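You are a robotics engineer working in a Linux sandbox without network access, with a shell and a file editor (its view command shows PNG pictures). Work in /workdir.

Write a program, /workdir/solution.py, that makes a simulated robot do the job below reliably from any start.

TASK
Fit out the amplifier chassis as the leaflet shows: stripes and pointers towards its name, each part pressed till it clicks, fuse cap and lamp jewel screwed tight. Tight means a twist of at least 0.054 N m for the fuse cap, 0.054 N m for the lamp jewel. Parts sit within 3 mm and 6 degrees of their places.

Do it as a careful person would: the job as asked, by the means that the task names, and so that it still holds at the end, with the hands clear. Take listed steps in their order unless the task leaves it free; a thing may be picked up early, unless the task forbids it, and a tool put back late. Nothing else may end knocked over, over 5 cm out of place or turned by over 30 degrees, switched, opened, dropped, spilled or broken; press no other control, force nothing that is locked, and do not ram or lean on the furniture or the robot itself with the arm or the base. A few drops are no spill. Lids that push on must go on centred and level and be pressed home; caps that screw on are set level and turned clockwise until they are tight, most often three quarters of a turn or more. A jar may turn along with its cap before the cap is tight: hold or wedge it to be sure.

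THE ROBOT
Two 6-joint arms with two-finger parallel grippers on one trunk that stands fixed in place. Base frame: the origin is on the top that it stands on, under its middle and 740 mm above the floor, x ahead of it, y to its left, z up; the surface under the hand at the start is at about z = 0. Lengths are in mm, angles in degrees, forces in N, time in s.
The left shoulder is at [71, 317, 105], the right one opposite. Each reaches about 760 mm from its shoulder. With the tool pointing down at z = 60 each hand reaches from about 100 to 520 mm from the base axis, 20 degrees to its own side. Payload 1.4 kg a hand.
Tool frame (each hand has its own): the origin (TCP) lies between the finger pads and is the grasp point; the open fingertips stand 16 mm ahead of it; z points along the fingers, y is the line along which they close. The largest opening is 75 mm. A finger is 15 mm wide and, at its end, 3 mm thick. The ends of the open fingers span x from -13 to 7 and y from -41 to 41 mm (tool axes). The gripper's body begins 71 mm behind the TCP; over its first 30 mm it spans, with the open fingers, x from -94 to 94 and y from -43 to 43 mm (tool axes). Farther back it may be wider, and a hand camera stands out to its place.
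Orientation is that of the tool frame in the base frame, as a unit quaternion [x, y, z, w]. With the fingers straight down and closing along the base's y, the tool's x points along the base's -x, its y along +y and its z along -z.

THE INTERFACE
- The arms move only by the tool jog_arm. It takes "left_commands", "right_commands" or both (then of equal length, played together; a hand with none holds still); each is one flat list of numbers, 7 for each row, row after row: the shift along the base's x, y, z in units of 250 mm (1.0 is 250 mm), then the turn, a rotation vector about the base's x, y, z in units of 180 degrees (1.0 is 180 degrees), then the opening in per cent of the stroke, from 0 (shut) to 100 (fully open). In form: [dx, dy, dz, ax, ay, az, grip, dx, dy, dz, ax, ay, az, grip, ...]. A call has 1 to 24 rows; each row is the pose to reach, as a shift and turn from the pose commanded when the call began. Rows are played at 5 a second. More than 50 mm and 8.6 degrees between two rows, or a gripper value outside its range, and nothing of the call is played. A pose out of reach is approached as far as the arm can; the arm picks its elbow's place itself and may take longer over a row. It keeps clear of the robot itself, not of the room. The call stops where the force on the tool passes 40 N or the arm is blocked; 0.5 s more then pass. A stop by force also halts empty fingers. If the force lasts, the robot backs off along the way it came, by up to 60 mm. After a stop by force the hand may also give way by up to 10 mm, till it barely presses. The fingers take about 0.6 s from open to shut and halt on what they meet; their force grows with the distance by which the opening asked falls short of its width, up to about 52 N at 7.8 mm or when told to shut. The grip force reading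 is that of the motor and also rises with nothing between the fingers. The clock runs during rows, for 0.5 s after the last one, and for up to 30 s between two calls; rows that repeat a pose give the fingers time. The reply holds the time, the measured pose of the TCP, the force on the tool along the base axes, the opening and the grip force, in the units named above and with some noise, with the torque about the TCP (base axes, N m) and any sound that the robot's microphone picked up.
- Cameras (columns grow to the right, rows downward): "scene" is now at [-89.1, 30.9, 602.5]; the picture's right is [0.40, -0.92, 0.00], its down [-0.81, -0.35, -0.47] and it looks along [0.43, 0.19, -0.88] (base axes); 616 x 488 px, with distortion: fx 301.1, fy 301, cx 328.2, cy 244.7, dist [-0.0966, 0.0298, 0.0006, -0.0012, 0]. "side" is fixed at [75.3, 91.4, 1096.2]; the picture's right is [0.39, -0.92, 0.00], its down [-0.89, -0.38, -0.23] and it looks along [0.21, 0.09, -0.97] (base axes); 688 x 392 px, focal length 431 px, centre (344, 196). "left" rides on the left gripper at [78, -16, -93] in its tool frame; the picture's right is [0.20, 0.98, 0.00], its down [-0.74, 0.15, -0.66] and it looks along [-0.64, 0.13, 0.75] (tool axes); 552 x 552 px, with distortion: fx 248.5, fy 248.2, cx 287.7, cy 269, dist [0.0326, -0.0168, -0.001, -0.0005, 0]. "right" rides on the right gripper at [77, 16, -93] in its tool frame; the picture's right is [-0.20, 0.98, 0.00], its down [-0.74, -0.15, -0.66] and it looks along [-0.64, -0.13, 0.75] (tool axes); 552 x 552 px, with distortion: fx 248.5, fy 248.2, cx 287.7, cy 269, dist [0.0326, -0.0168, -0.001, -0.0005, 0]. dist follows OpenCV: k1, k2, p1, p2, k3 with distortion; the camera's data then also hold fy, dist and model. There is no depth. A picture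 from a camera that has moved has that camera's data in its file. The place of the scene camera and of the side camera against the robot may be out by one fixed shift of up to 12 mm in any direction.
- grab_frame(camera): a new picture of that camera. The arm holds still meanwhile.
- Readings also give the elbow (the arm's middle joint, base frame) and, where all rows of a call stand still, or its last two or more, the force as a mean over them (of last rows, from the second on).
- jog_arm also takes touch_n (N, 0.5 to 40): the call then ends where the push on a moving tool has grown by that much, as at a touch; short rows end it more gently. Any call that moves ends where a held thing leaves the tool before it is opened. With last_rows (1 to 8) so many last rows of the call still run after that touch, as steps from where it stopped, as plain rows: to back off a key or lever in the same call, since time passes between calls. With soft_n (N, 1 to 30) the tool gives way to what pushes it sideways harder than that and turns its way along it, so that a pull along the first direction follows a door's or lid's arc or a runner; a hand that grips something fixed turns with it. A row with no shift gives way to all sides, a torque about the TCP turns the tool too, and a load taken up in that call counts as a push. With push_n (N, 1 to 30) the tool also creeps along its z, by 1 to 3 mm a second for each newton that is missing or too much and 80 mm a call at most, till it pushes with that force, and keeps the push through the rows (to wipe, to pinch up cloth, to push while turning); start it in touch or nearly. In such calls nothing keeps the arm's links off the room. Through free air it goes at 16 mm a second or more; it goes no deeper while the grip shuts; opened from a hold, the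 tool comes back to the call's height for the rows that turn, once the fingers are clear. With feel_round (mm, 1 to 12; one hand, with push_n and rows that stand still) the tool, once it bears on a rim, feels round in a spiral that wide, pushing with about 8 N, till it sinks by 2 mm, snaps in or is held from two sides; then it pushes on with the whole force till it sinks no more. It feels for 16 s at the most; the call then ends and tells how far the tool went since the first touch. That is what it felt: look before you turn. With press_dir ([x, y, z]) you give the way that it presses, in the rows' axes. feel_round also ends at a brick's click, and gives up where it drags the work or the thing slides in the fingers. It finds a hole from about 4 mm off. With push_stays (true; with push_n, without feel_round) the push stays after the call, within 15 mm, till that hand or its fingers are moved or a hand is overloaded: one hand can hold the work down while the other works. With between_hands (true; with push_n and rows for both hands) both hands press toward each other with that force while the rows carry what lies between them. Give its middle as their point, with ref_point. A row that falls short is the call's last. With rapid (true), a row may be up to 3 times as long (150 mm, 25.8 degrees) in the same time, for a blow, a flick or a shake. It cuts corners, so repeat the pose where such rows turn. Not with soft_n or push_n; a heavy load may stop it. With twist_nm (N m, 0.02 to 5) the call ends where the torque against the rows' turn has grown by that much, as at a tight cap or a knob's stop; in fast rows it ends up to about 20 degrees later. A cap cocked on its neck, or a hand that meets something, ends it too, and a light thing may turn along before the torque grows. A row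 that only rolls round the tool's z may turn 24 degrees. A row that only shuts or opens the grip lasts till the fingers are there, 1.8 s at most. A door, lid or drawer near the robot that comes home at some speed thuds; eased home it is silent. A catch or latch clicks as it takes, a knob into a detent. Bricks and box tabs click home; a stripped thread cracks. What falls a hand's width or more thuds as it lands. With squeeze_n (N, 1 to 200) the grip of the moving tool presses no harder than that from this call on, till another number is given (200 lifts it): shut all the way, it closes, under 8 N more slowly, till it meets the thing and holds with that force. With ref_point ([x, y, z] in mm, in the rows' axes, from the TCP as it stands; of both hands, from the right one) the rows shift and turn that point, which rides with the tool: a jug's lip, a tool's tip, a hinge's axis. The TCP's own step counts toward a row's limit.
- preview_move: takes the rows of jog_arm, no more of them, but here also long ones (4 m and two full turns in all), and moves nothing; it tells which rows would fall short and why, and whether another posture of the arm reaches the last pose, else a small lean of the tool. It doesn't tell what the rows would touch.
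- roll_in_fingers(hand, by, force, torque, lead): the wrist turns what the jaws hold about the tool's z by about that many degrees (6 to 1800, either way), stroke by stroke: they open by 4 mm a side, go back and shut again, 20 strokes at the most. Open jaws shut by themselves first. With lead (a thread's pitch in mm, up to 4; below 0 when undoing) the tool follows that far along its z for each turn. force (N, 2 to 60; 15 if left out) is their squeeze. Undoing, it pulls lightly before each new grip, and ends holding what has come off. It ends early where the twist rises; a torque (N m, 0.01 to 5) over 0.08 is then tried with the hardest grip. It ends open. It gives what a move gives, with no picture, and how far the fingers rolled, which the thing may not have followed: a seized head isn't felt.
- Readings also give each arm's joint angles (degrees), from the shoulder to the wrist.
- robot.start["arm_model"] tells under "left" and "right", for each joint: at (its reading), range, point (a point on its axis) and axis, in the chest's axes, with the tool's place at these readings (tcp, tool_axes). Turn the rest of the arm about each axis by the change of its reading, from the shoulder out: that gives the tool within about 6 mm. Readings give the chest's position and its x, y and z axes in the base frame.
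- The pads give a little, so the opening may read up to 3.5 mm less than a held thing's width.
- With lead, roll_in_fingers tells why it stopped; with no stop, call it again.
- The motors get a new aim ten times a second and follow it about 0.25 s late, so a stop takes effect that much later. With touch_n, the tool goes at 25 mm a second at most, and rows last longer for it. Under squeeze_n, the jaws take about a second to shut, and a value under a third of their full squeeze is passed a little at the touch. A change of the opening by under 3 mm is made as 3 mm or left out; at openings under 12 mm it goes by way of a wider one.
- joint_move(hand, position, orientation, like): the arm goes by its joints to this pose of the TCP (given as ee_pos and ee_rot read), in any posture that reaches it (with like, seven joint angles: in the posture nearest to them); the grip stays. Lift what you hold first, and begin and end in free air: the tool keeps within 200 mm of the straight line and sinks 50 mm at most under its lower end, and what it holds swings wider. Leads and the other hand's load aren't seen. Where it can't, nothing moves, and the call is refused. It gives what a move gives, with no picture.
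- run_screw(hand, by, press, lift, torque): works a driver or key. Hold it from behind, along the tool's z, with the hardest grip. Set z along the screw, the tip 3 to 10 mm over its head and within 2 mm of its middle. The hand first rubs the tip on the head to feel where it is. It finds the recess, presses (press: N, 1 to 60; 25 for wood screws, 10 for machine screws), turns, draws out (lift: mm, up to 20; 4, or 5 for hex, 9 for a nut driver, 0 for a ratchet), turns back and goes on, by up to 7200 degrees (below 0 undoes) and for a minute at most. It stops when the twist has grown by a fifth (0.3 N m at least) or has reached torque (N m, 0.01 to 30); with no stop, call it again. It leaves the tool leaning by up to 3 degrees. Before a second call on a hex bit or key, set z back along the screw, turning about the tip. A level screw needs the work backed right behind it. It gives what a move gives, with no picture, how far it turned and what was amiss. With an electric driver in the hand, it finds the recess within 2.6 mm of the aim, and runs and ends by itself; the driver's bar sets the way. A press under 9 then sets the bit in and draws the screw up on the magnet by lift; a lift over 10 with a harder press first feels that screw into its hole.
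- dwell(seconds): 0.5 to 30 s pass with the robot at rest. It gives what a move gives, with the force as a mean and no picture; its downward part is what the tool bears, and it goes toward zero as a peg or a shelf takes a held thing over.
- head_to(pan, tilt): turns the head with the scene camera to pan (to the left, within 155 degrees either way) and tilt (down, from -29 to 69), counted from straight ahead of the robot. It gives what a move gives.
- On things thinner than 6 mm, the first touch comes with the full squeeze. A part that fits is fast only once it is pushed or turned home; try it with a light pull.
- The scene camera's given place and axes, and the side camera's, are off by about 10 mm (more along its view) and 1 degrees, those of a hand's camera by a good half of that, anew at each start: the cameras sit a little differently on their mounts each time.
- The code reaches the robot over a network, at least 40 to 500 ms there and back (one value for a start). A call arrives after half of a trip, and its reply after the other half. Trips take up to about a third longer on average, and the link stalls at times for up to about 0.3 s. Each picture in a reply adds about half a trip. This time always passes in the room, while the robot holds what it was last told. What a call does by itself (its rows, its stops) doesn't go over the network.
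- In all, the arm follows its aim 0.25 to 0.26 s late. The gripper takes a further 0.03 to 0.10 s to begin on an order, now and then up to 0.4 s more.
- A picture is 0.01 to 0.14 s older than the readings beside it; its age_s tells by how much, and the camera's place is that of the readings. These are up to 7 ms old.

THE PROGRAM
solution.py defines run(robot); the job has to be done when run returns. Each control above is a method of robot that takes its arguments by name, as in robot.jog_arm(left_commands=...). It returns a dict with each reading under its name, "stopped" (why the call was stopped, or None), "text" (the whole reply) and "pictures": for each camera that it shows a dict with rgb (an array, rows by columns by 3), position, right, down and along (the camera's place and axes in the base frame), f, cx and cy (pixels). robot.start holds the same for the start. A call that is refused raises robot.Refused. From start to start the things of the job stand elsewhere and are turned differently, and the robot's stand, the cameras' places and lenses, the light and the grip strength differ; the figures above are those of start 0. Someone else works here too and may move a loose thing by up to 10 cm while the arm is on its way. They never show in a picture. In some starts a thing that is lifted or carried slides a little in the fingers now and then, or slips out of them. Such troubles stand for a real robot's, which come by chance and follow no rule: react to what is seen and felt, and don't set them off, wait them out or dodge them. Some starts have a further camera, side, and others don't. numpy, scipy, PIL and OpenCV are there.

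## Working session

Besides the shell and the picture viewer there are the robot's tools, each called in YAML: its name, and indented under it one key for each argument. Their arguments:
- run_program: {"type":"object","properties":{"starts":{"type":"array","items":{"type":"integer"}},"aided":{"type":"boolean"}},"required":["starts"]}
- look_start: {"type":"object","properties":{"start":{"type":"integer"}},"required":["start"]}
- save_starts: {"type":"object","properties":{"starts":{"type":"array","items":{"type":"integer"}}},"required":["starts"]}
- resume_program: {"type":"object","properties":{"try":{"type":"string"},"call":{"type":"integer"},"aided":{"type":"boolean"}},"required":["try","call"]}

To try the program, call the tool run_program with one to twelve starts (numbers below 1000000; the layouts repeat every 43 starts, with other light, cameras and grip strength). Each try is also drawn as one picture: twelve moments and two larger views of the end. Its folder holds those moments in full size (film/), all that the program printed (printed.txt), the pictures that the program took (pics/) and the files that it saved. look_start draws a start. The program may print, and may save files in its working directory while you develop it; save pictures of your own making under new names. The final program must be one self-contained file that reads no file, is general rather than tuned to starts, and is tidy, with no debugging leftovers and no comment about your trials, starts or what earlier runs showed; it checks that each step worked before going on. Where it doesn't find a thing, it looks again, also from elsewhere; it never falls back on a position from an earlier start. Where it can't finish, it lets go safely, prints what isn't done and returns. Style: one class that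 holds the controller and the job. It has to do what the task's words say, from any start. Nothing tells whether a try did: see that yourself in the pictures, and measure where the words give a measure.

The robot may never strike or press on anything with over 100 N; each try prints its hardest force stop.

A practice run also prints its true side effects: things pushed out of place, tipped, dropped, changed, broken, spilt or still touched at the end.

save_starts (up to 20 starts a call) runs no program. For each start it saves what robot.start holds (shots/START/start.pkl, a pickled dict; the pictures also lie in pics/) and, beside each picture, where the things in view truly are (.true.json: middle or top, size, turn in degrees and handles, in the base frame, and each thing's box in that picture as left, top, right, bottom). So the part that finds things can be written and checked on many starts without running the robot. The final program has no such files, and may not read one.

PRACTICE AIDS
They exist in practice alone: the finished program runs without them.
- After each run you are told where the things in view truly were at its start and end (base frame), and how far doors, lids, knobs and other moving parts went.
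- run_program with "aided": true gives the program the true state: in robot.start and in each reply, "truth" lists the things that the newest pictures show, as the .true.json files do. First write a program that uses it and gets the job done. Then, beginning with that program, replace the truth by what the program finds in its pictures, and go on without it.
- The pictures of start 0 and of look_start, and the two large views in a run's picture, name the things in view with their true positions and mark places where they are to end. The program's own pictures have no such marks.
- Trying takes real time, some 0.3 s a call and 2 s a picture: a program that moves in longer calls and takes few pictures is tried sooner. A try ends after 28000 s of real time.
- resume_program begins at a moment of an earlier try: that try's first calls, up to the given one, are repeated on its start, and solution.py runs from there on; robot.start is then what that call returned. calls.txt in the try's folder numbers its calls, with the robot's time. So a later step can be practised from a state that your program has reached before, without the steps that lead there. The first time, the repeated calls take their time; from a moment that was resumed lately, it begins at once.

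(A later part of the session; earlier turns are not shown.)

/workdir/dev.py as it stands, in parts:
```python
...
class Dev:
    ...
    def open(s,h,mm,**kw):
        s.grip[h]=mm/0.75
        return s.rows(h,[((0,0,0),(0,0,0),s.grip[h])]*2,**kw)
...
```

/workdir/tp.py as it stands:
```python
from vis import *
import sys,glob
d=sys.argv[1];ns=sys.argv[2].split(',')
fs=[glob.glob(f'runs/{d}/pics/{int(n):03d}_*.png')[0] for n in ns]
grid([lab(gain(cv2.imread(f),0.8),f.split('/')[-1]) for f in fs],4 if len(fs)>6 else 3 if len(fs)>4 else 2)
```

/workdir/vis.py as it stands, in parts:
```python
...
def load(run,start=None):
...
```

View /workdir/v/b.png

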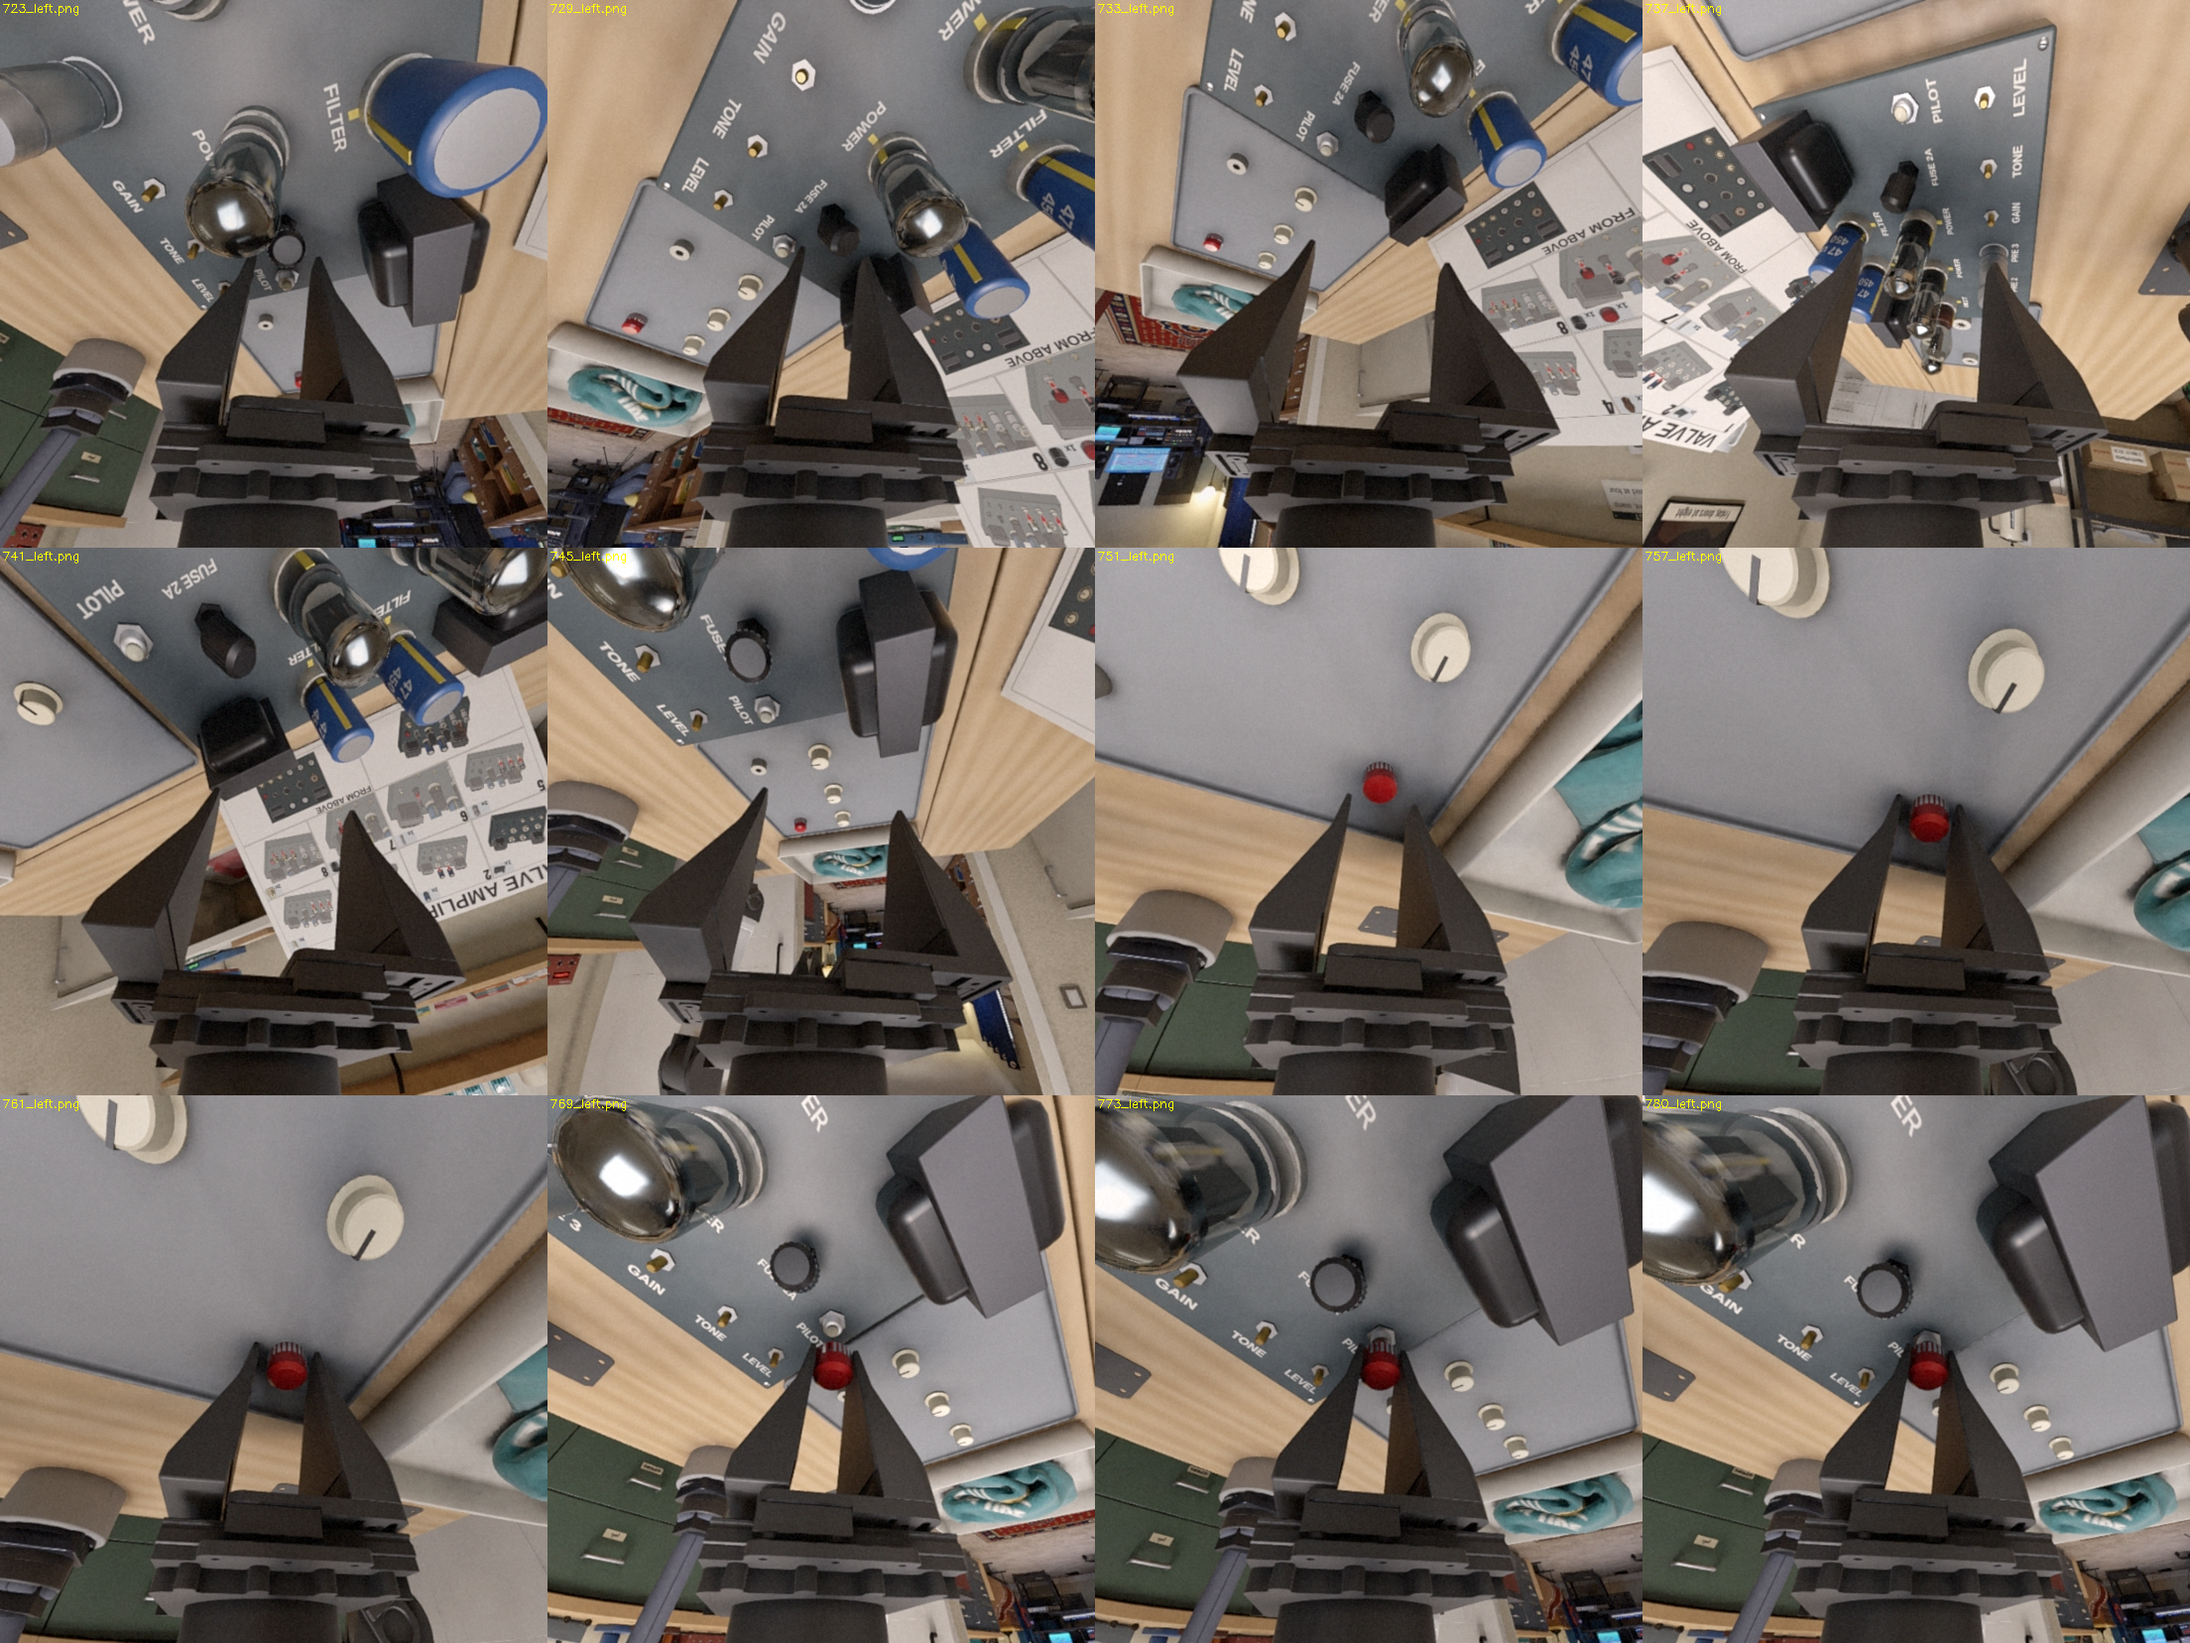

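View /workdir/v/a.png

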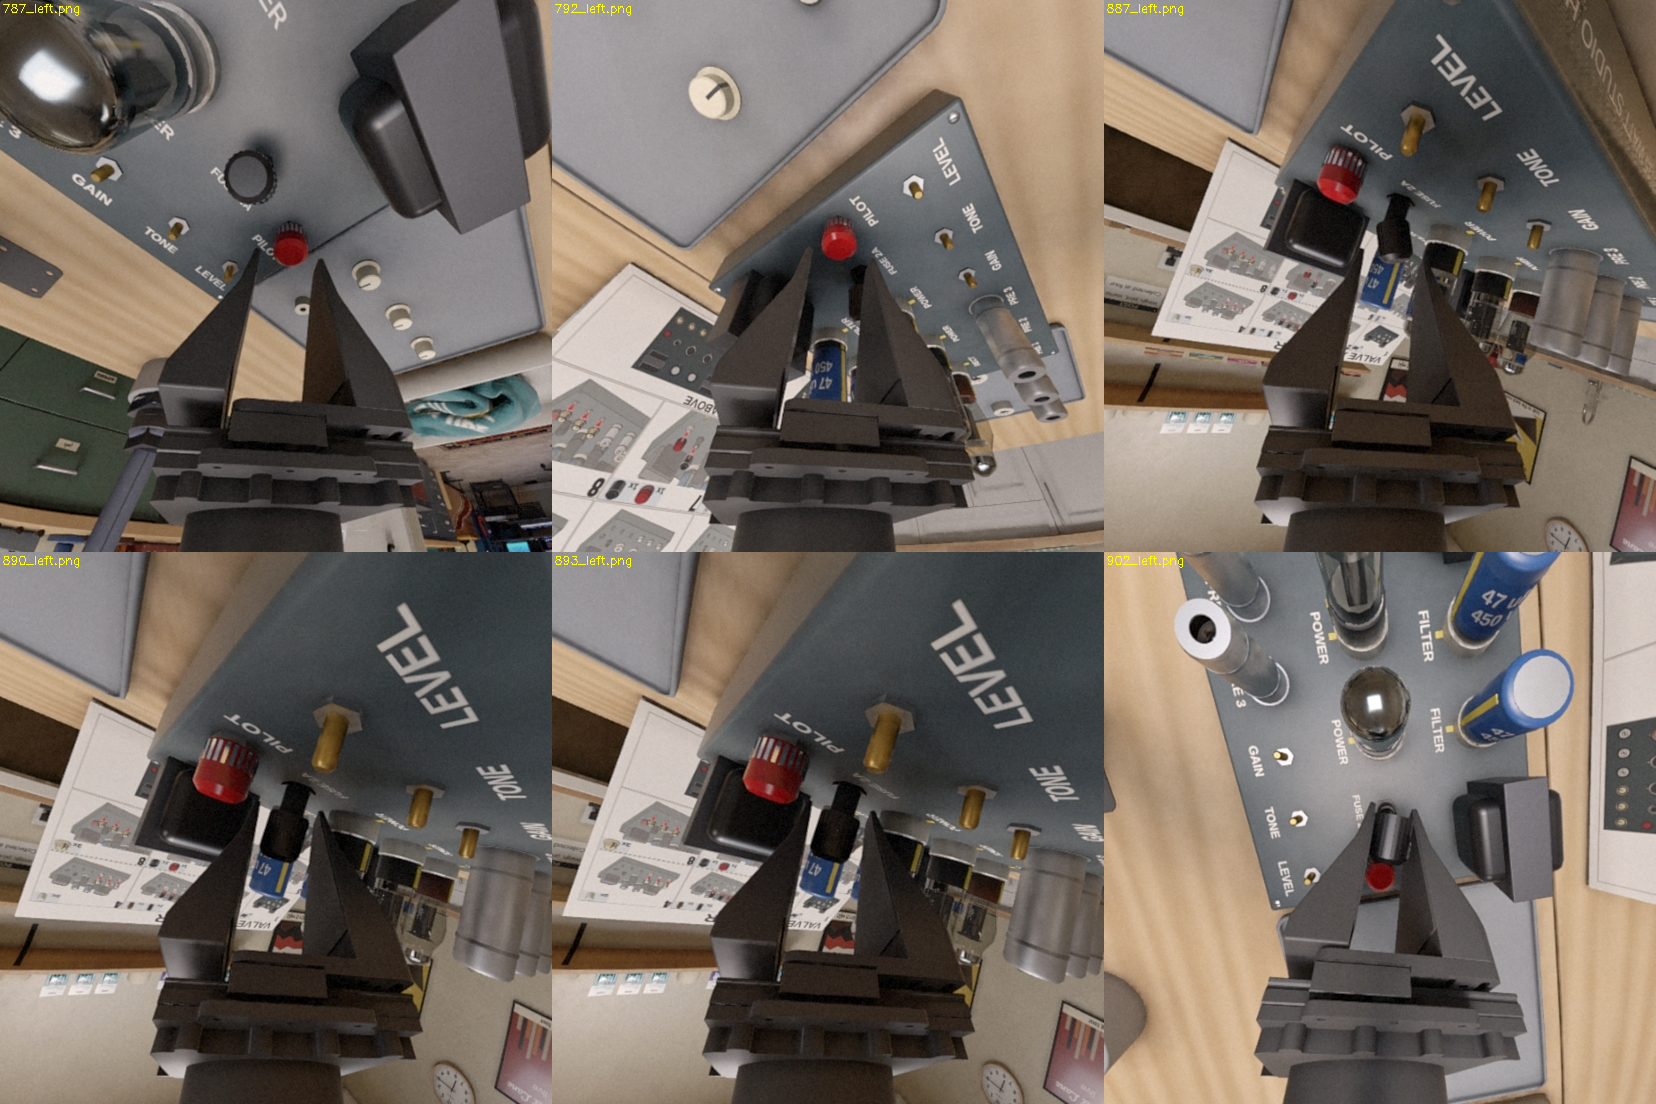

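```bash
cd /workdir; cat src/b_kinds.py; ls runs/065_start1016/pics/*.png | tail -22 | xargs -n1 basename | tr '\n' ' '; grep grab runs/065_start1016/calls.txt | tail -14 | tr '\n' ' '
```

```text
# ---------------------------------------------------------------- the parts (origin: foot; stripe and pointer face -x)

TINTS = ("dark", "smoky", "blue", "red", "cream", "yellow", "glinting", "streaked")
OCTAL_FOOT = ((0, 0), (3.9, 0), (3.9, 14))
STRIPE_WIDTH = 4.4
# profile: radius and height; rims: heights of its sharp edges; stripe: radius, from and to which height;
# pointer: it has a dark line on its top; paints: radius, from and to which height, tint;
# lying_paints: those that it shows when it lies, if others; faint: its paints are easily mistaken for the furniture's;
# mouth: a radius that is dark at its open foot and light at its top;
# grips: heights to take it at; depth: how far ahead of the TCP it is held; bare: the fingertips stay above this height;
# stem: how deep it sits in its socket; rest: how far above its seat it stays unless pressed or screwed;
# clarity: how well its outline shows; blur: by how much a wrong pose may by chance fit a picture of it better than the right one;
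# push: what presses it home (N); slots: where it waits (tray, x, y, height); seats: where it goes on the chassis.
KINDS = {
    "filter capacitor": dict(
        profile=(*OCTAL_FOOT, (16, 14), (16, 21), (16.4, 21.1), (16.4, 73), (15.6, 74.8), (12.5, 76.2), (0, 76.2)),
        rims=(14, 21, 76.2), stripe=(16.5, 14.6, 70),
        paints=((16, 14, 18, "dark"), (16, 28, 70, "blue")), blur=0.04,
        grips=(37, 50, 64), side_grips=(27, 39, 52, 66), depth=0, bare=15, squeeze=40,
        holder="octal", socket="octal", stem=14, rest=7.5, push=20,
        slots=[("left", 0, y, 7) for y in (-80, 80)], seats=[(72, -31, 0), (72, 31, 0)]),
    "power valve": dict(
        profile=(*OCTAL_FOOT, (15.9, 14), (15.9, 36.8), (14.6, 36.9), (14.6, 79), (13.2, 83.4), (7.8, 89.2), (0, 91.8)),
        rims=(14, 36.8), stripe=(16.1, 14.3, 34.7),
        paints=((15, 16, 34, "dark"), (8, 44, 76, "dark")), blur=0.06,
        grips=(56, 70), side_grips=(26, 48, 60, 72), depth=0, bare=37, squeeze=30,
        holder="octal", socket="octal", stem=14, rest=7.5, push=26,
        slots=[("left", 77, y, 7) for y in (-80, 0)], seats=[(0, -28, 0), (0, 40, 0)]),
    "rectifier valve": dict(
        profile=(*OCTAL_FOOT, (16.2, 14), (16.2, 36.8), (14.1, 36.9), (17.2, 47.4), (19.6, 63), (18.2, 70.6),
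                 (13.5, 80.6), (12.9, 89), (10, 93.8), (0, 99)),
        rims=(14, 36.8), stripe=(16.4, 14.4, 34.8),
        paints=((16, 16, 34, "red"), (8, 46, 70, "dark")), blur=0.06,
        grips=(63,), side_grips=(25, 63, 84), depth=0, bare=15, squeeze=30,
        holder="octal", socket="octal", stem=14, rest=7.5, push=26,
        slots=[("left", 77, 80, 7)], seats=[(0, 108, 0)]),
    "preamp valve": dict(
        profile=((0, 0), (6, 0), (6, 9), (10.6, 9), (10.6, 47), (9, 50.8), (1.2, 55.5), (1.1, 59), (0, 59)),
        rims=(), stripe=(10.8, 9.7, 42.9),
        paints=((6, 20, 46, "dark"), (7, 14, 48, "glinting")), blur=0.12,
        grips=(28, 38), side_grips=(18, 29, 40), depth=0, bare=10, squeeze=30,
        holder="noval", socket="noval", stem=9, rest=6, push=20,
        slots=[("left", -77, y, 9) for y in (-80, 0, 80)], seats=[(-70, y, 2) for y in (18, 70, 122)]),
    "valve shield": dict(
        profile=((0, 1), (12.8, 1), (12.8, 13), (12.8, 14.6), (12.8, 52.4), (12.8, 54), (12.8, 65.6), (5.6, 65.6), (0, 65.6)),
        rims=(13, 14.6, 52.4, 54, 65.6), stripe=None,
        paints=((12, 6, 56, "smoky"), (0, 65.6, 65.6, "dark")), faint=True, clarity=0.85, blur=0.05,
        lying_paints=((12, 6, 60, "streaked"), (12, 1, 1, "glinting"), (10, 65, 65, "glinting"), (8, 1, 1, "dark")), mouth=8.5,
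        grips=(38, 52), side_grips=(20, 38, 56), depth=0, bare=2, squeeze=60,
        holder=None, socket=None, stem=62, rest=3.5, push=26,
        slots=[("right", 77, y, 5) for y in (80, 0, -80)], seats=[(-70, y, -1.5) for y in (122, 70, 18)]),
    "glass fuse": dict(
        profile=((0, 0), (2.9, 0), (2.9, 33), (0, 33)),
        rims=(33,), stripe=None,
        paints=((1, 28, 31, "glinting"), (1, 2, 5, "glinting"), (1, 29, 32, "glinting")), faint=True, clarity=0.7, blur=0.22,
        grips=(28,), side_grips=(16, 27), depth=11, bare=22, squeeze=25,
        holder="ring", socket="post", stem=20.5, rest=0, push=0,
        slots=[("right", -77, 80, 5)], seats=[(-4, -83, 0)]),
    "lamp jewel": dict(
        profile=((0, 0), (10.6, 0), (10.6, 17.7), (8.9, 20), (0, 20)),
        rims=(17.7,), stripe=None,
        paints=((8, 12, 19, "red"),), blur=0.05,
        grips=(11,), side_grips=(10,), depth=7, bare=1.5, squeeze=25,
        holder=None, socket="lamp", stem=16, rest=3, push=0,
        slots=[("right", -77, -80, 5)], seats=[(-16, -128, 1)]),
    "fuse cap": dict(
        profile=((0, 0), (11.1, 0), (11.1, 21.7), (8.6, 24.4), (0, 24.4)),
        rims=(21.7,), stripe=None,
        paints=((10, 5, 22, "dark"),), blur=0.06,
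        grips=(14,), side_grips=(12,), depth=5, bare=2, squeeze=25,
        holder=None, socket="post", stem=8.5, rest=3, push=0,
        slots=[("right", -77, 0, 5)], seats=[(-4, -83, 12)]),
    "control knob": dict(
        profile=((0, 0), (13.5, 0), (13.5, 4), (10, 4), (10, 19.9), (0, 19.9)),
        rims=(4, 19.9), stripe=None, pointer=True,
        paints=((9, 6, 19, "cream"),), blur=0.05,
        grips=(15.5,), side_grips=(13,), depth=7.5, bare=6.5, squeeze=40,
        holder=None, socket="shaft", stem=15, rest=4.3, push=20,
        slots=[("right", 0, y, 5) for y in (80, 0, -80)], seats=[(-70, y, 0) for y in (-32, -78, -124)]),
}

# ---------------------------------------------------------------- the job

LEAFLET = (("filter capacitor",), ("power valve", "rectifier valve"), ("preamp valve",), ("valve shield",),
           ("glass fuse",), ("lamp jewel", "fuse cap"), ("control knob",))
# The first views: hand, what it looks at (in the chassis' frame), from how far.
SURVEY = (("right", (-30, -70, 0), 190), ("right", (-30, -70, 0), 190), ("right", (0, -290, -30), 210),
          ("right", (30, -310, -30), 210), ("right", (-20, -330, -30), 210),
          ("left", (-30, 50, 0), 190), ("left", (-30, 50, 0), 190), ("left", (0, 290, -20), 220),
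          ("left", (30, 330, -20), 220), ("left", (40, 430, -30), 220), ("left", (0, 440, -30), 220))
# What the hands keep clear of till they have seen the parts: from and to along x and y, top.
UNSEEN = ((-160, 170, 150, 560, 62), (-130, 130, -445, -175, 25))
RISE = 12.0
# How far ahead of the TCP a part may be held that is taken from the side.
SIDE_DEPTHS = (7, 11.5)
# What a move costs more that ends in a stopover, in which the hand's camera does not see the part's stripe,
# or whose grasp is much like one that has just failed.
DETOUR, BLIND, FAILED = 6.0, 3.0, 6.0
# The cost of a move from which on it pays to take a neighbour out of the way first.
AWKWARD = 40.0
# How far (mm, degrees) the command may lie beyond the tool in a push; any further, and the arm counts as blocked.
MOST_LEAD = np.array([135, 25])
# Where a part is tried, in turn, round the place where its socket is seen: along the camera's sight and across it.
PECKS = ((0, 0), (1.8, 0), (-1.8, 0), (0, 1.5), (0, -1.5), (3.5, 0), (-3.5, 0))
# The twist beyond that of the loose thread at which a cap counts as tight (N m).
TIGHT = 0.1
MOST_TURNS = 5
MOST_MOVES = 24
338_left.png 349_left.png 359_left.png 370_left.png 380_left.png 390_left.png 400_left.png 412_left.png 423_left.png 434_left.png 443_left.png 453_left.png 463_left.png 473_left.png 483_left.png 494_left.png 504_left.png 513_left.png 523_left.png 533_left.png 543_left.png 554_left.png 370 1082.8 s grab_frame 380 1113.4 s grab_frame 389 1140.8 s grab_frame 398 1168.5 s grab_frame 408 1200.6 s grab_frame 417 1228.4 s grab_frame 427 1260.4 s grab_frame 437 1291.8 s grab_frame 447 1322.5 s grab_frame 456 1349.2 s grab_frame 465 1375.9 s grab_frame 475 1408.1 s grab_frame 484 1435.1 s grab_frame 495 1471.5 s grab_frame 
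```

```bash
cd /workdir; ls runs/065_start1016/pics/*.png | tail -42 | head -22| xargs -n1 basename | tr '\n' ' '; awk '$1>=195 && $1<=300' runs/065_start1016/calls.txt | awk '{printf "%s:%s:%s ",$1,$2,substr($4,1,1)}'; ls runs/065_start1016 runs/065_start1016/film
```

```text
176_left.png 181_left.png 184_left.png 190_left.png 197_left.png 201_left.png 215_left.png 218_left.png 227_left.png 231_left.png 246_left.png 251_left.png 255_left.png 263_left.png 273_left.png 285_left.png 295_left.png 305_left.png 316_left.png 326_left.png 338_left.png 349_left.png 195:534.2:j 196:536.7:j 197:539.1:j 198:542.3:j 199:544.1:j 200:546.8:j 201:551.5:j 202:555.2:j 203:559.0:j 204:562.9:j 205:563.4:g 206:568.4:j 207:571.1:j 208:575.0:j 209:578.8:j 210:579.3:g 211:582.2:j 212:586.0:j 213:586.5:g 214:589.6:j 215:591.6:j 216:593.4:j 217:599.5:j 218:600.9:j 219:604.7:j 220:608.5:j 221:609.0:g 222:612.9:j 223:616.8:j 224:620.5:j 225:624.4:j 226:626.2:j 227:628.7:j 228:632.0:j 229:635.8:j 230:636.3:g 231:640.3:j 232:644.1:j 233:647.9:j 234:651.7:j 235:653.5:j 236:655.5:j 237:660.4:j 238:664.2:j 239:668.0:j 240:671.8:j 241:672.4:g 242:676.5:j 243:680.3:j 244:684.2:j 245:688.0:j 246:689.8:j 247:691.7:j 248:696.9:j 249:700.7:j 250:701.2:g 251:705.4:j 252:709.2:j 253:713.0:j 254:716.8:j 255:718.6:j 256:720.5:j 257:725.2:j 258:729.0:j 259:729.5:g 260:733.6:j 261:737.5:j 262:741.3:j 263:745.1:j 264:746.9:j 265:748.8:j 266:754.6:j 267:758.5:j 268:762.3:j 269:762.8:g 270:766.8:j 271:770.6:j 272:774.5:j 273:778.3:j 274:780.1:j 275:782.0:j 276:785.3:j 277:789.1:j 278:793.0:j 279:793.4:g 280:797.5:j 281:801.3:j 282:805.1:j 283:809.0:j 284:810.7:j 285:812.6:j 286:816.1:j 287:819.9:j 288:823.7:j 289:827.6:j 290:828.1:g 291:832.3:j 292:836.1:j 293:839.9:j 294:843.8:j 295:845.6:j 296:847.5:j 297:850.9:j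 298:854.8:j 299:858.7:j 300:859.2:g runs/065_start1016:
calls.txt
film
film.png
pics
printed.txt
solution.py

runs/065_start1016/film:
00_0s.png
01_39s.png
02_97s.png
03_160s.png
04_227s.png
05_356s.png
06_493s.png
07_758s.png
08_888s.png
09_1043s.png
10_1287s.png
11_1489s.png
```

```bash
cd /workdir; python3 tp.py 065_start1016 201,215,218,227,231,246,251,255,263,273,285,554
```

```text
(no output)
```

View /workdir/v/a.png

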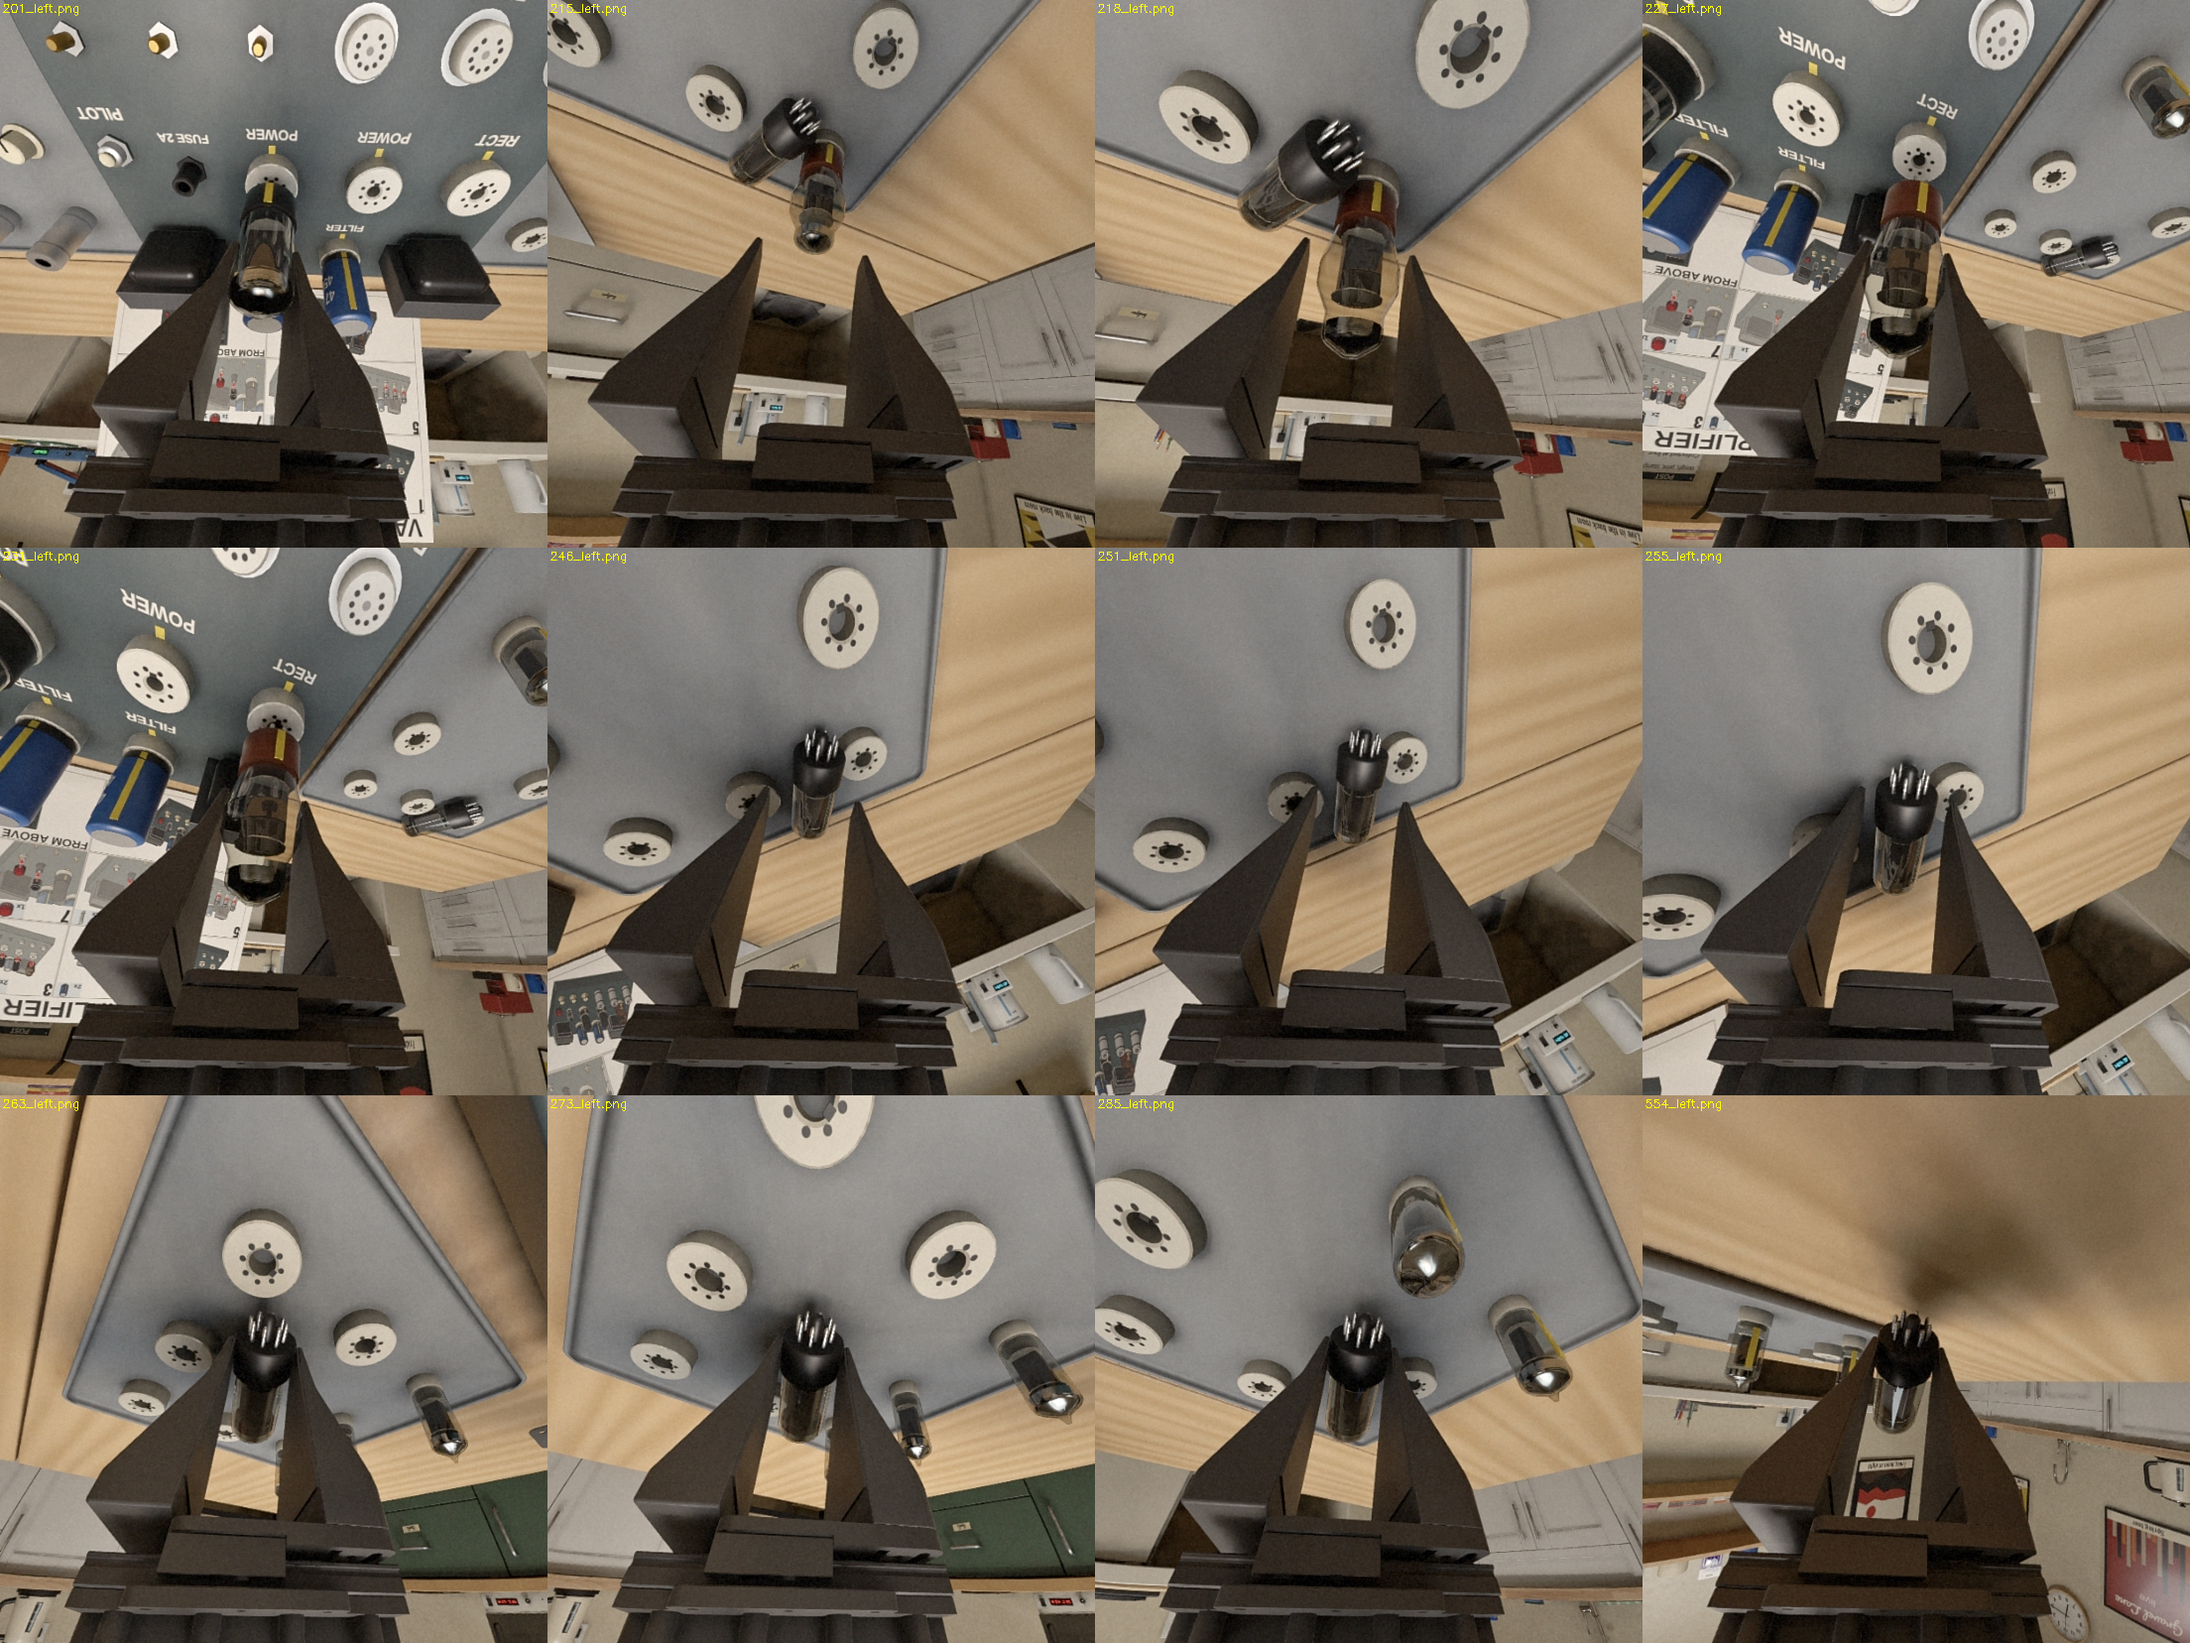

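```bash
cd /workdir; cat runs/065_start1016/pics/263_left.json; echo; cat > t67.py <<'E'
from vis import *
import json,sys,glob
d=sys.argv[1]
st=pickle.load(open('shots/0/start.pkl','rb'))
for n in sys.argv[2].split(','):
    f=glob.glob(f'runs/{d}/pics/{int(n):03d}_*.json')[0];j=json.load(open(f))
    P=np.eye(4);P[:3,0]=j['right'];P[:3,1]=j['down'];P[:3,2]=j['along'];P[:3,3]=j['position']
    M=np.eye(4);M[:3,0]=[0.20,0.98,0];M[:3,1]=[-0.74,0.15,-0.66];M[:3,2]=[-0.64,0.13,0.75];M[:3,3]=[78,-16,-93]
    T=P@np.linalg.inv(M)
    print(n,'tcp',T[:3,3],'x',T[:3,0],'z',T[:3,2])
E
python3 t67.py 065_start1016 246,251,255,263,273,285,295,305,316,326,338,349,554; cat devjob.py
```

```text
{"position": [455.3, 390.1, 131.0], "right": [-0.7414, -0.671, -0.0054], "down": [-0.4435, 0.4839, 0.7544], "along": [-0.5036, 0.5618, -0.6563], "f": 248.5, "cx": 287.7, "cy": 269.0, "fy": 248.2, "dist": [0.0326, -0.0168, -0.001, -0.0005, 0], "model": "radial", "age_s": 0.034}
246 tcp [398.23 542.31  69.31] x [-0.9   0.44 -0.04] z [ 0.18  0.26 -0.95]
251 tcp [404.75 540.41  73.89] x [-0.92  0.37  0.12] z [ 0.02  0.33 -0.94]
255 tcp [403.78 554.9   37.39] x [-0.92  0.37  0.14] z [-0.    0.34 -0.94]
263 tcp [393.64 458.66  49.44] x [ 0.51 -0.85 -0.13] z [-0.09  0.11 -0.99]
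273 tcp [363.93 498.95  49.71] x [ 0.51 -0.85 -0.13] z [-0.09  0.11 -0.99]
285 tcp [323.8  526.98  51.29] x [-0.85 -0.51 -0.12] z [ 0.1   0.07 -0.99]
295 tcp [374.63 468.62  49.56] x [ 0.51 -0.85 -0.13] z [-0.09  0.11 -0.99]
305 tcp [312.42 467.97  49.22] x [-0.49 -0.87 -0.12] z [ 0.05  0.11 -0.99]
316 tcp [330.66 511.21  51.6 ] x [ 0.86 -0.49 -0.15] z [-0.14  0.06 -0.99]
326 tcp [358.29 480.21  51.06] x [ 0.5  -0.85 -0.14] z [-0.09  0.12 -0.99]
338 tcp [328.57 469.89  50.23] x [ 0.5  -0.86 -0.14] z [-0.09  0.12 -0.99]
349 tcp [328.2  510.28  50.56] x [ 0.5  -0.85 -0.14] z [-0.09  0.12 -0.99]
554 tcp [133.54 566.07  50.61] x [-0.67 -0.38 -0.64] z [ 0.55  0.33 -0.77]
"""development subclass: logs, compares with the truth, writes checkpoints"""
import sys; sys.path.insert(0,'/workdir')
from core import *
import core,pickle,time,traceback,os,glob
np.set_printoptions(precision=1,suppress=True,linewidth=200)
HT=dict(zip(KINDS,(74,88,98,58,64,32,20,25,20)))
class Proxy:
    def __init__(s,robot,n=0): s.r=robot;s.n=n;s.start=robot.start;s.Refused=robot.Refused
    def __getattr__(s,k):
        f=getattr(s.r,k)
        def call(**a):
            s.n+=1
            return f(**a)
        return call
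def f1(a): return '['+' '.join(f'{x:.1f}' for x in np.ravel(a))+']'
class Dev(AmplifierFitter):
    SKIP=('robot','reply','log','file','t0','truth','stop_after')
    def __init__(s,robot,n=0):
        s.setup();super().__init__(Proxy(robot,n))
    def setup(s):
        s.log=[];s.t0=time.process_time();s.truth=None;s.file=open('log.txt','w',buffering=1);s.stop_after=None
    def say(s,*a): print(f'{s.robot.n:4d} {s.reply["time_s"]:5.0f}s',*a,file=s.file)
    def grab(s,camera):
        r=s.robot.grab_frame(camera=camera);v=s.make_view(r['pictures'][camera]);v.truth=s.truth=r.get('truth');v.camera=camera;v.call=s.robot.n
        return v
    def locate(s,part,views=()):
        s.say('LOCATE',part.kind.name,f1(carry(inverse(s.chassis),[part.lost_at[-1][:3,3]])));super().locate(part,views)
    def best_match(s,part,*a):
        r=super().best_match(part,*a);s.say('  match',s.describe(part,r) if r is not None else None);return r
    def steady_view(s,h):
        v=super().steady_view(h);s.keep(v);return v
    def keep(s,v):
        w={k:x for k,x in vars(v).items() if k not in('gradients','grey','rgb','free','tints','open')}
        w['places']=list(s.places);w['parts']=[(p.kind.name,p.pose,getattr(p,'sunk',0)) for p in s.parts];s.log.append(w)
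    def W(s):
        c=s.chassis[:3,3];return s.chassis@shift(-(290 if c[0]<315 else 340),-round(c[1]/50)*50,-50)
    def true_of(s,part,pose=None):
        pose=part.pose if pose is None else pose
        ts=[t for t in s.truth or () if t['name']==part.kind.name]
        if not ts or pose is None: return None
        c=carry(pose,[(0,0,HT[part.kind.name]/2)])[0]
        t=min(ts,key=lambda t:np.linalg.norm(carry(s.W(),[t['centre']])[0]-c))
        return t,c-carry(s.W(),[t['centre']])[0]
    def describe(s,part,pose=None):
        pose=part.pose if pose is None else pose
        if pose is None: return 'nowhere'
        L=inverse(s.chassis)@pose;tilt=np.degrees(np.arccos(min(1,L[2,2])))
        out=f'{part.kind.name} at {f1(L[:3,3])} yaw {heading(L[:3,0]):.1f} tilt {tilt:.1f}'
        t=s.true_of(part,pose)
        if t: out+=(f' head {heading(L[:3,2]):.0f}' if tilt>20 else '')+f' | err {f1(t[1])} true yaw {wrapped(t[0]["yaw"]+90):.0f} tilt {t[0]["tilt"]} foot {t[0]["foot_top_z"][0]-50:.0f}'
        return out
    def play(s,h,joints,**o):
        try: super().play(h,joints,**o)
        finally:
            if getattr(s,'gaps',None) is not None: s.gaps.append((s.read[h]-s.links(h,np.array(joints)[-1])[-1])[:3,3])
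            for l in s.reply['text'].split('\n'):
                if 'heard' in l or 'slid' in l or 'left the' in l: s.say('   !',l[:150])
    def settle(s,hand,*a):
        s.gaps=[]
        try: super().settle(hand,*a)
        finally:
            if len(s.gaps)>2: s.say('  settle',*map(f1,s.gaps),'q',f1(s.joints(hand)))
            s.gaps=None
    def judge(s,part,pose,views):
        r=super().judge(part,pose,views);s.last_sure='%.2f %.2f'%r[1:];return r
    def measure(s,part,views,*a):
        ok=super().measure(part,views,*a);s.say('  measure',ok,s.last_sure,s.describe(part),'known' if part.turn_known else '','marks',views[-1].marks,'wob',f1(to_step(views[-1].wobble)));return ok
    def measure_held(s,hand,view,striped):
        p=s.held[hand];g=p.in_hand
        try: super().measure_held(hand,view,striped)
        finally: s.say('  held',s.describe(p),'sup %.2f %.2f apart %.1f'%s.dbg[:3],'SLID '+f1(to_step(inverse(g)@p.in_hand)) if np.abs((g-p.in_hand)[:3,3]).max()>0.1 else '','marks',view.marks,'wob',f1(to_step(view.wobble)))
    def plan_move(s,part,seat):
        t=time.process_time();m=super().plan_move(part,seat)
        if m:
            g=m.grasp;s.say(' plan',part.kind.name,f1((inverse(s.chassis)@part.pose)[:3,3]),f'{m.hand} cost {m.cost:.1f} tilt {np.degrees(np.arccos(-g[2,2])):.0f} az {heading(g[:3,1])-90:.0f} h {g[2,3]:.0f} yaw {m.yaw}','final' if m.spot.final else 'via '+f1((inverse(s.chassis)@s.where(m.spot))[:3,3]),f'{time.process_time()-t:.1f}s')
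        else: s.say(' plan',part.kind.name,'NONE',f'{time.process_time()-t:.1f}s')
        return m
    def pick(s,m):
        s.say('PICK',m.hand,s.describe(m.part));super().pick(m);s.say('  opening',s.reply[m.hand+'_opening'])
    def put(s,hand,spot,yaw,retreat):
        p=s.held[hand];d=getattr(s,'drops',{}).get(p.kind.name)
        if d:
            n=d.pop(0);goal=s.joints_for(hand,shift(0,0,spot.sunk+24)@s.where(spot)@turn('z',yaw)@inverse(p.in_hand))
            rows=s.spaced(hand,np.vstack([s.aimed_joints(hand),s.route(hand,goal,s.obstacles(hand))]),35)[:n]
            s.play(hand,rows);s.say('DROP',p.kind.name,f1((inverse(s.chassis)@s.tool(hand)@p.in_hand)[:3,3]))
            try: s.set_opening(hand,p.kind.opening)
            finally: s.opening[hand]=0;s.set_opening(hand,0)
            raise Setback('dropped on purpose')
        s.say('PUT',f1((inverse(s.chassis)@s.where(spot))[:3,3]),f'yaw {yaw:.0f}');super().put(hand,spot,yaw,retreat)
    def lower(s,hand,tool,top,bottom):
        r=super().lower(hand,tool,top,bottom);s.say('  lower',f1(s.foot_gap(hand,s.held[hand],tool)),'F',f1(s.reply[hand+'_contact_force']));return r
    def feel_height(s,hand,spot,tool):
        r=super().feel_height(hand,spot,tool);s.say('  felt %.1f'%(r-tool[2,3]));return r
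    def foot_gap(s,hand,part,tool):
        r=super().foot_gap(hand,part,tool)
        if sys._getframe(1).f_code.co_name=='press': s.say('    gap',f1(r),'F',f1(s.reply[hand+'_contact_force']))
        return r
    def press(s,hand,part,tool):
        if getattr(s,'weak',0) and s.held[hand] and part.kind.holder is None: return False
        r=super().press(hand,part,tool);s.say('  press',r,f1(super().foot_gap(hand,part,tool)));return r
    def straighten(s,hand,tool):
        a=(s.tool(hand)-tool)[:2,3];n=s.robot.n;super().straighten(hand,tool);s.say('  lean',f1(a),'' if n==s.robot.n else f'STRAIGHTENED {s.robot.n-n} '+f1((s.tool(hand)-tool)[:2,3]))
    def sight_goal(s,hand,spot,yaw):
        s.dbg_holder=None;r=super().sight_goal(hand,spot,yaw)
        if s.dbg_holder is not None: s.say('  holder %.2f'%s.dbg_holder,spot.landmark)
        return r
    def set_opening(s,h,o,**k):
        if o>0 and sys._getframe(1).f_code.co_name=='screw': s.say('   stroke',f1(np.array(sys._getframe(1).f_locals.get('moments',[]))*100),'z',f1((inverse(s.chassis)@s.tool(h))[:3,3]),'open',s.reply[h+'_opening'])
        return super().set_opening(h,o,**k)
    def advance(s,seats):
        seat=seats[0]
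        pickle.dump({k:x for k,x in vars(s).items() if k not in s.SKIP},open(f'ck{s.robot.n}.pkl','wb'))
        s.say('=== seat',next(k for k,x in enumerate(s.seats) if x is seat),seat.kind.name,f'cpu {time.process_time()-s.t0:.0f}')
        if s.stop_after is not None and s.seats[s.stop_after].done: raise SystemExit
        try: super().advance(seats)
        except Exception as e:
            if not isinstance(e,Setback): s.say('CRASH',traceback.format_exc());print('CRASH')
            s.say('SETBACK',e);s.count=getattr(s,'count',0)+1
            if s.count>getattr(s,'most',8): raise SystemExit
            raise
    def go(s,what):
        try: what()
        except SystemExit: s.say('exit')
        except Exception: s.say(traceback.format_exc());print(traceback.format_exc()[-600:])
        finally:
            s.say('done',sum(x.done for x in s.seats),f'cpu {time.process_time()-s.t0:.0f}');print('done',sum(x.done for x in s.seats))
            pickle.dump(s.log,open('views.pkl','wb'))
def rundir(run,start=None): return sorted(glob.glob(f'/workdir/runs/{run:03d}_start{"*" if start is None else start}'))[0]
def restored(run,call,robot=None,start=None):
    A=Dev.__new__(Dev);A.setup();vars(A).update(pickle.load(open(f'{rundir(run,start)}/ck{call}.pkl','rb')))
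    for n,k in A.kinds.items(): vars(k).update(vars(make_kind(n,KINDS[n])))
    A.doubt=getattr(A,'doubt',0);A.trim=getattr(A,'trim',{h:np.zeros(6) for h in HANDS});A.clicked=False
    for p in A.parts:
        p.inspected=getattr(p,'inspected',False);p.trusted=getattr(p,'trusted',False);p.lay=getattr(p,'lay',False);p.rejected=getattr(p,'rejected',[]);p.tried=getattr(p,'tried',[]);p.shaky=getattr(p,'shaky',p.lay)
        if not hasattr(p,'lost_at'): p.lost_at=[] if getattr(p,'last',None) is None or p.pose is not None else [p.last]
    for h in A.holders+A.seats:
        if h.fixture: h.fixture.sunk=0
    if robot: A.robot=Proxy(robot,call);A.reply=robot.start
    else: A.robot=SimpleNamespace(n=call);A.reply={'time_s':0};A.file=sys.stdout
    return A
```

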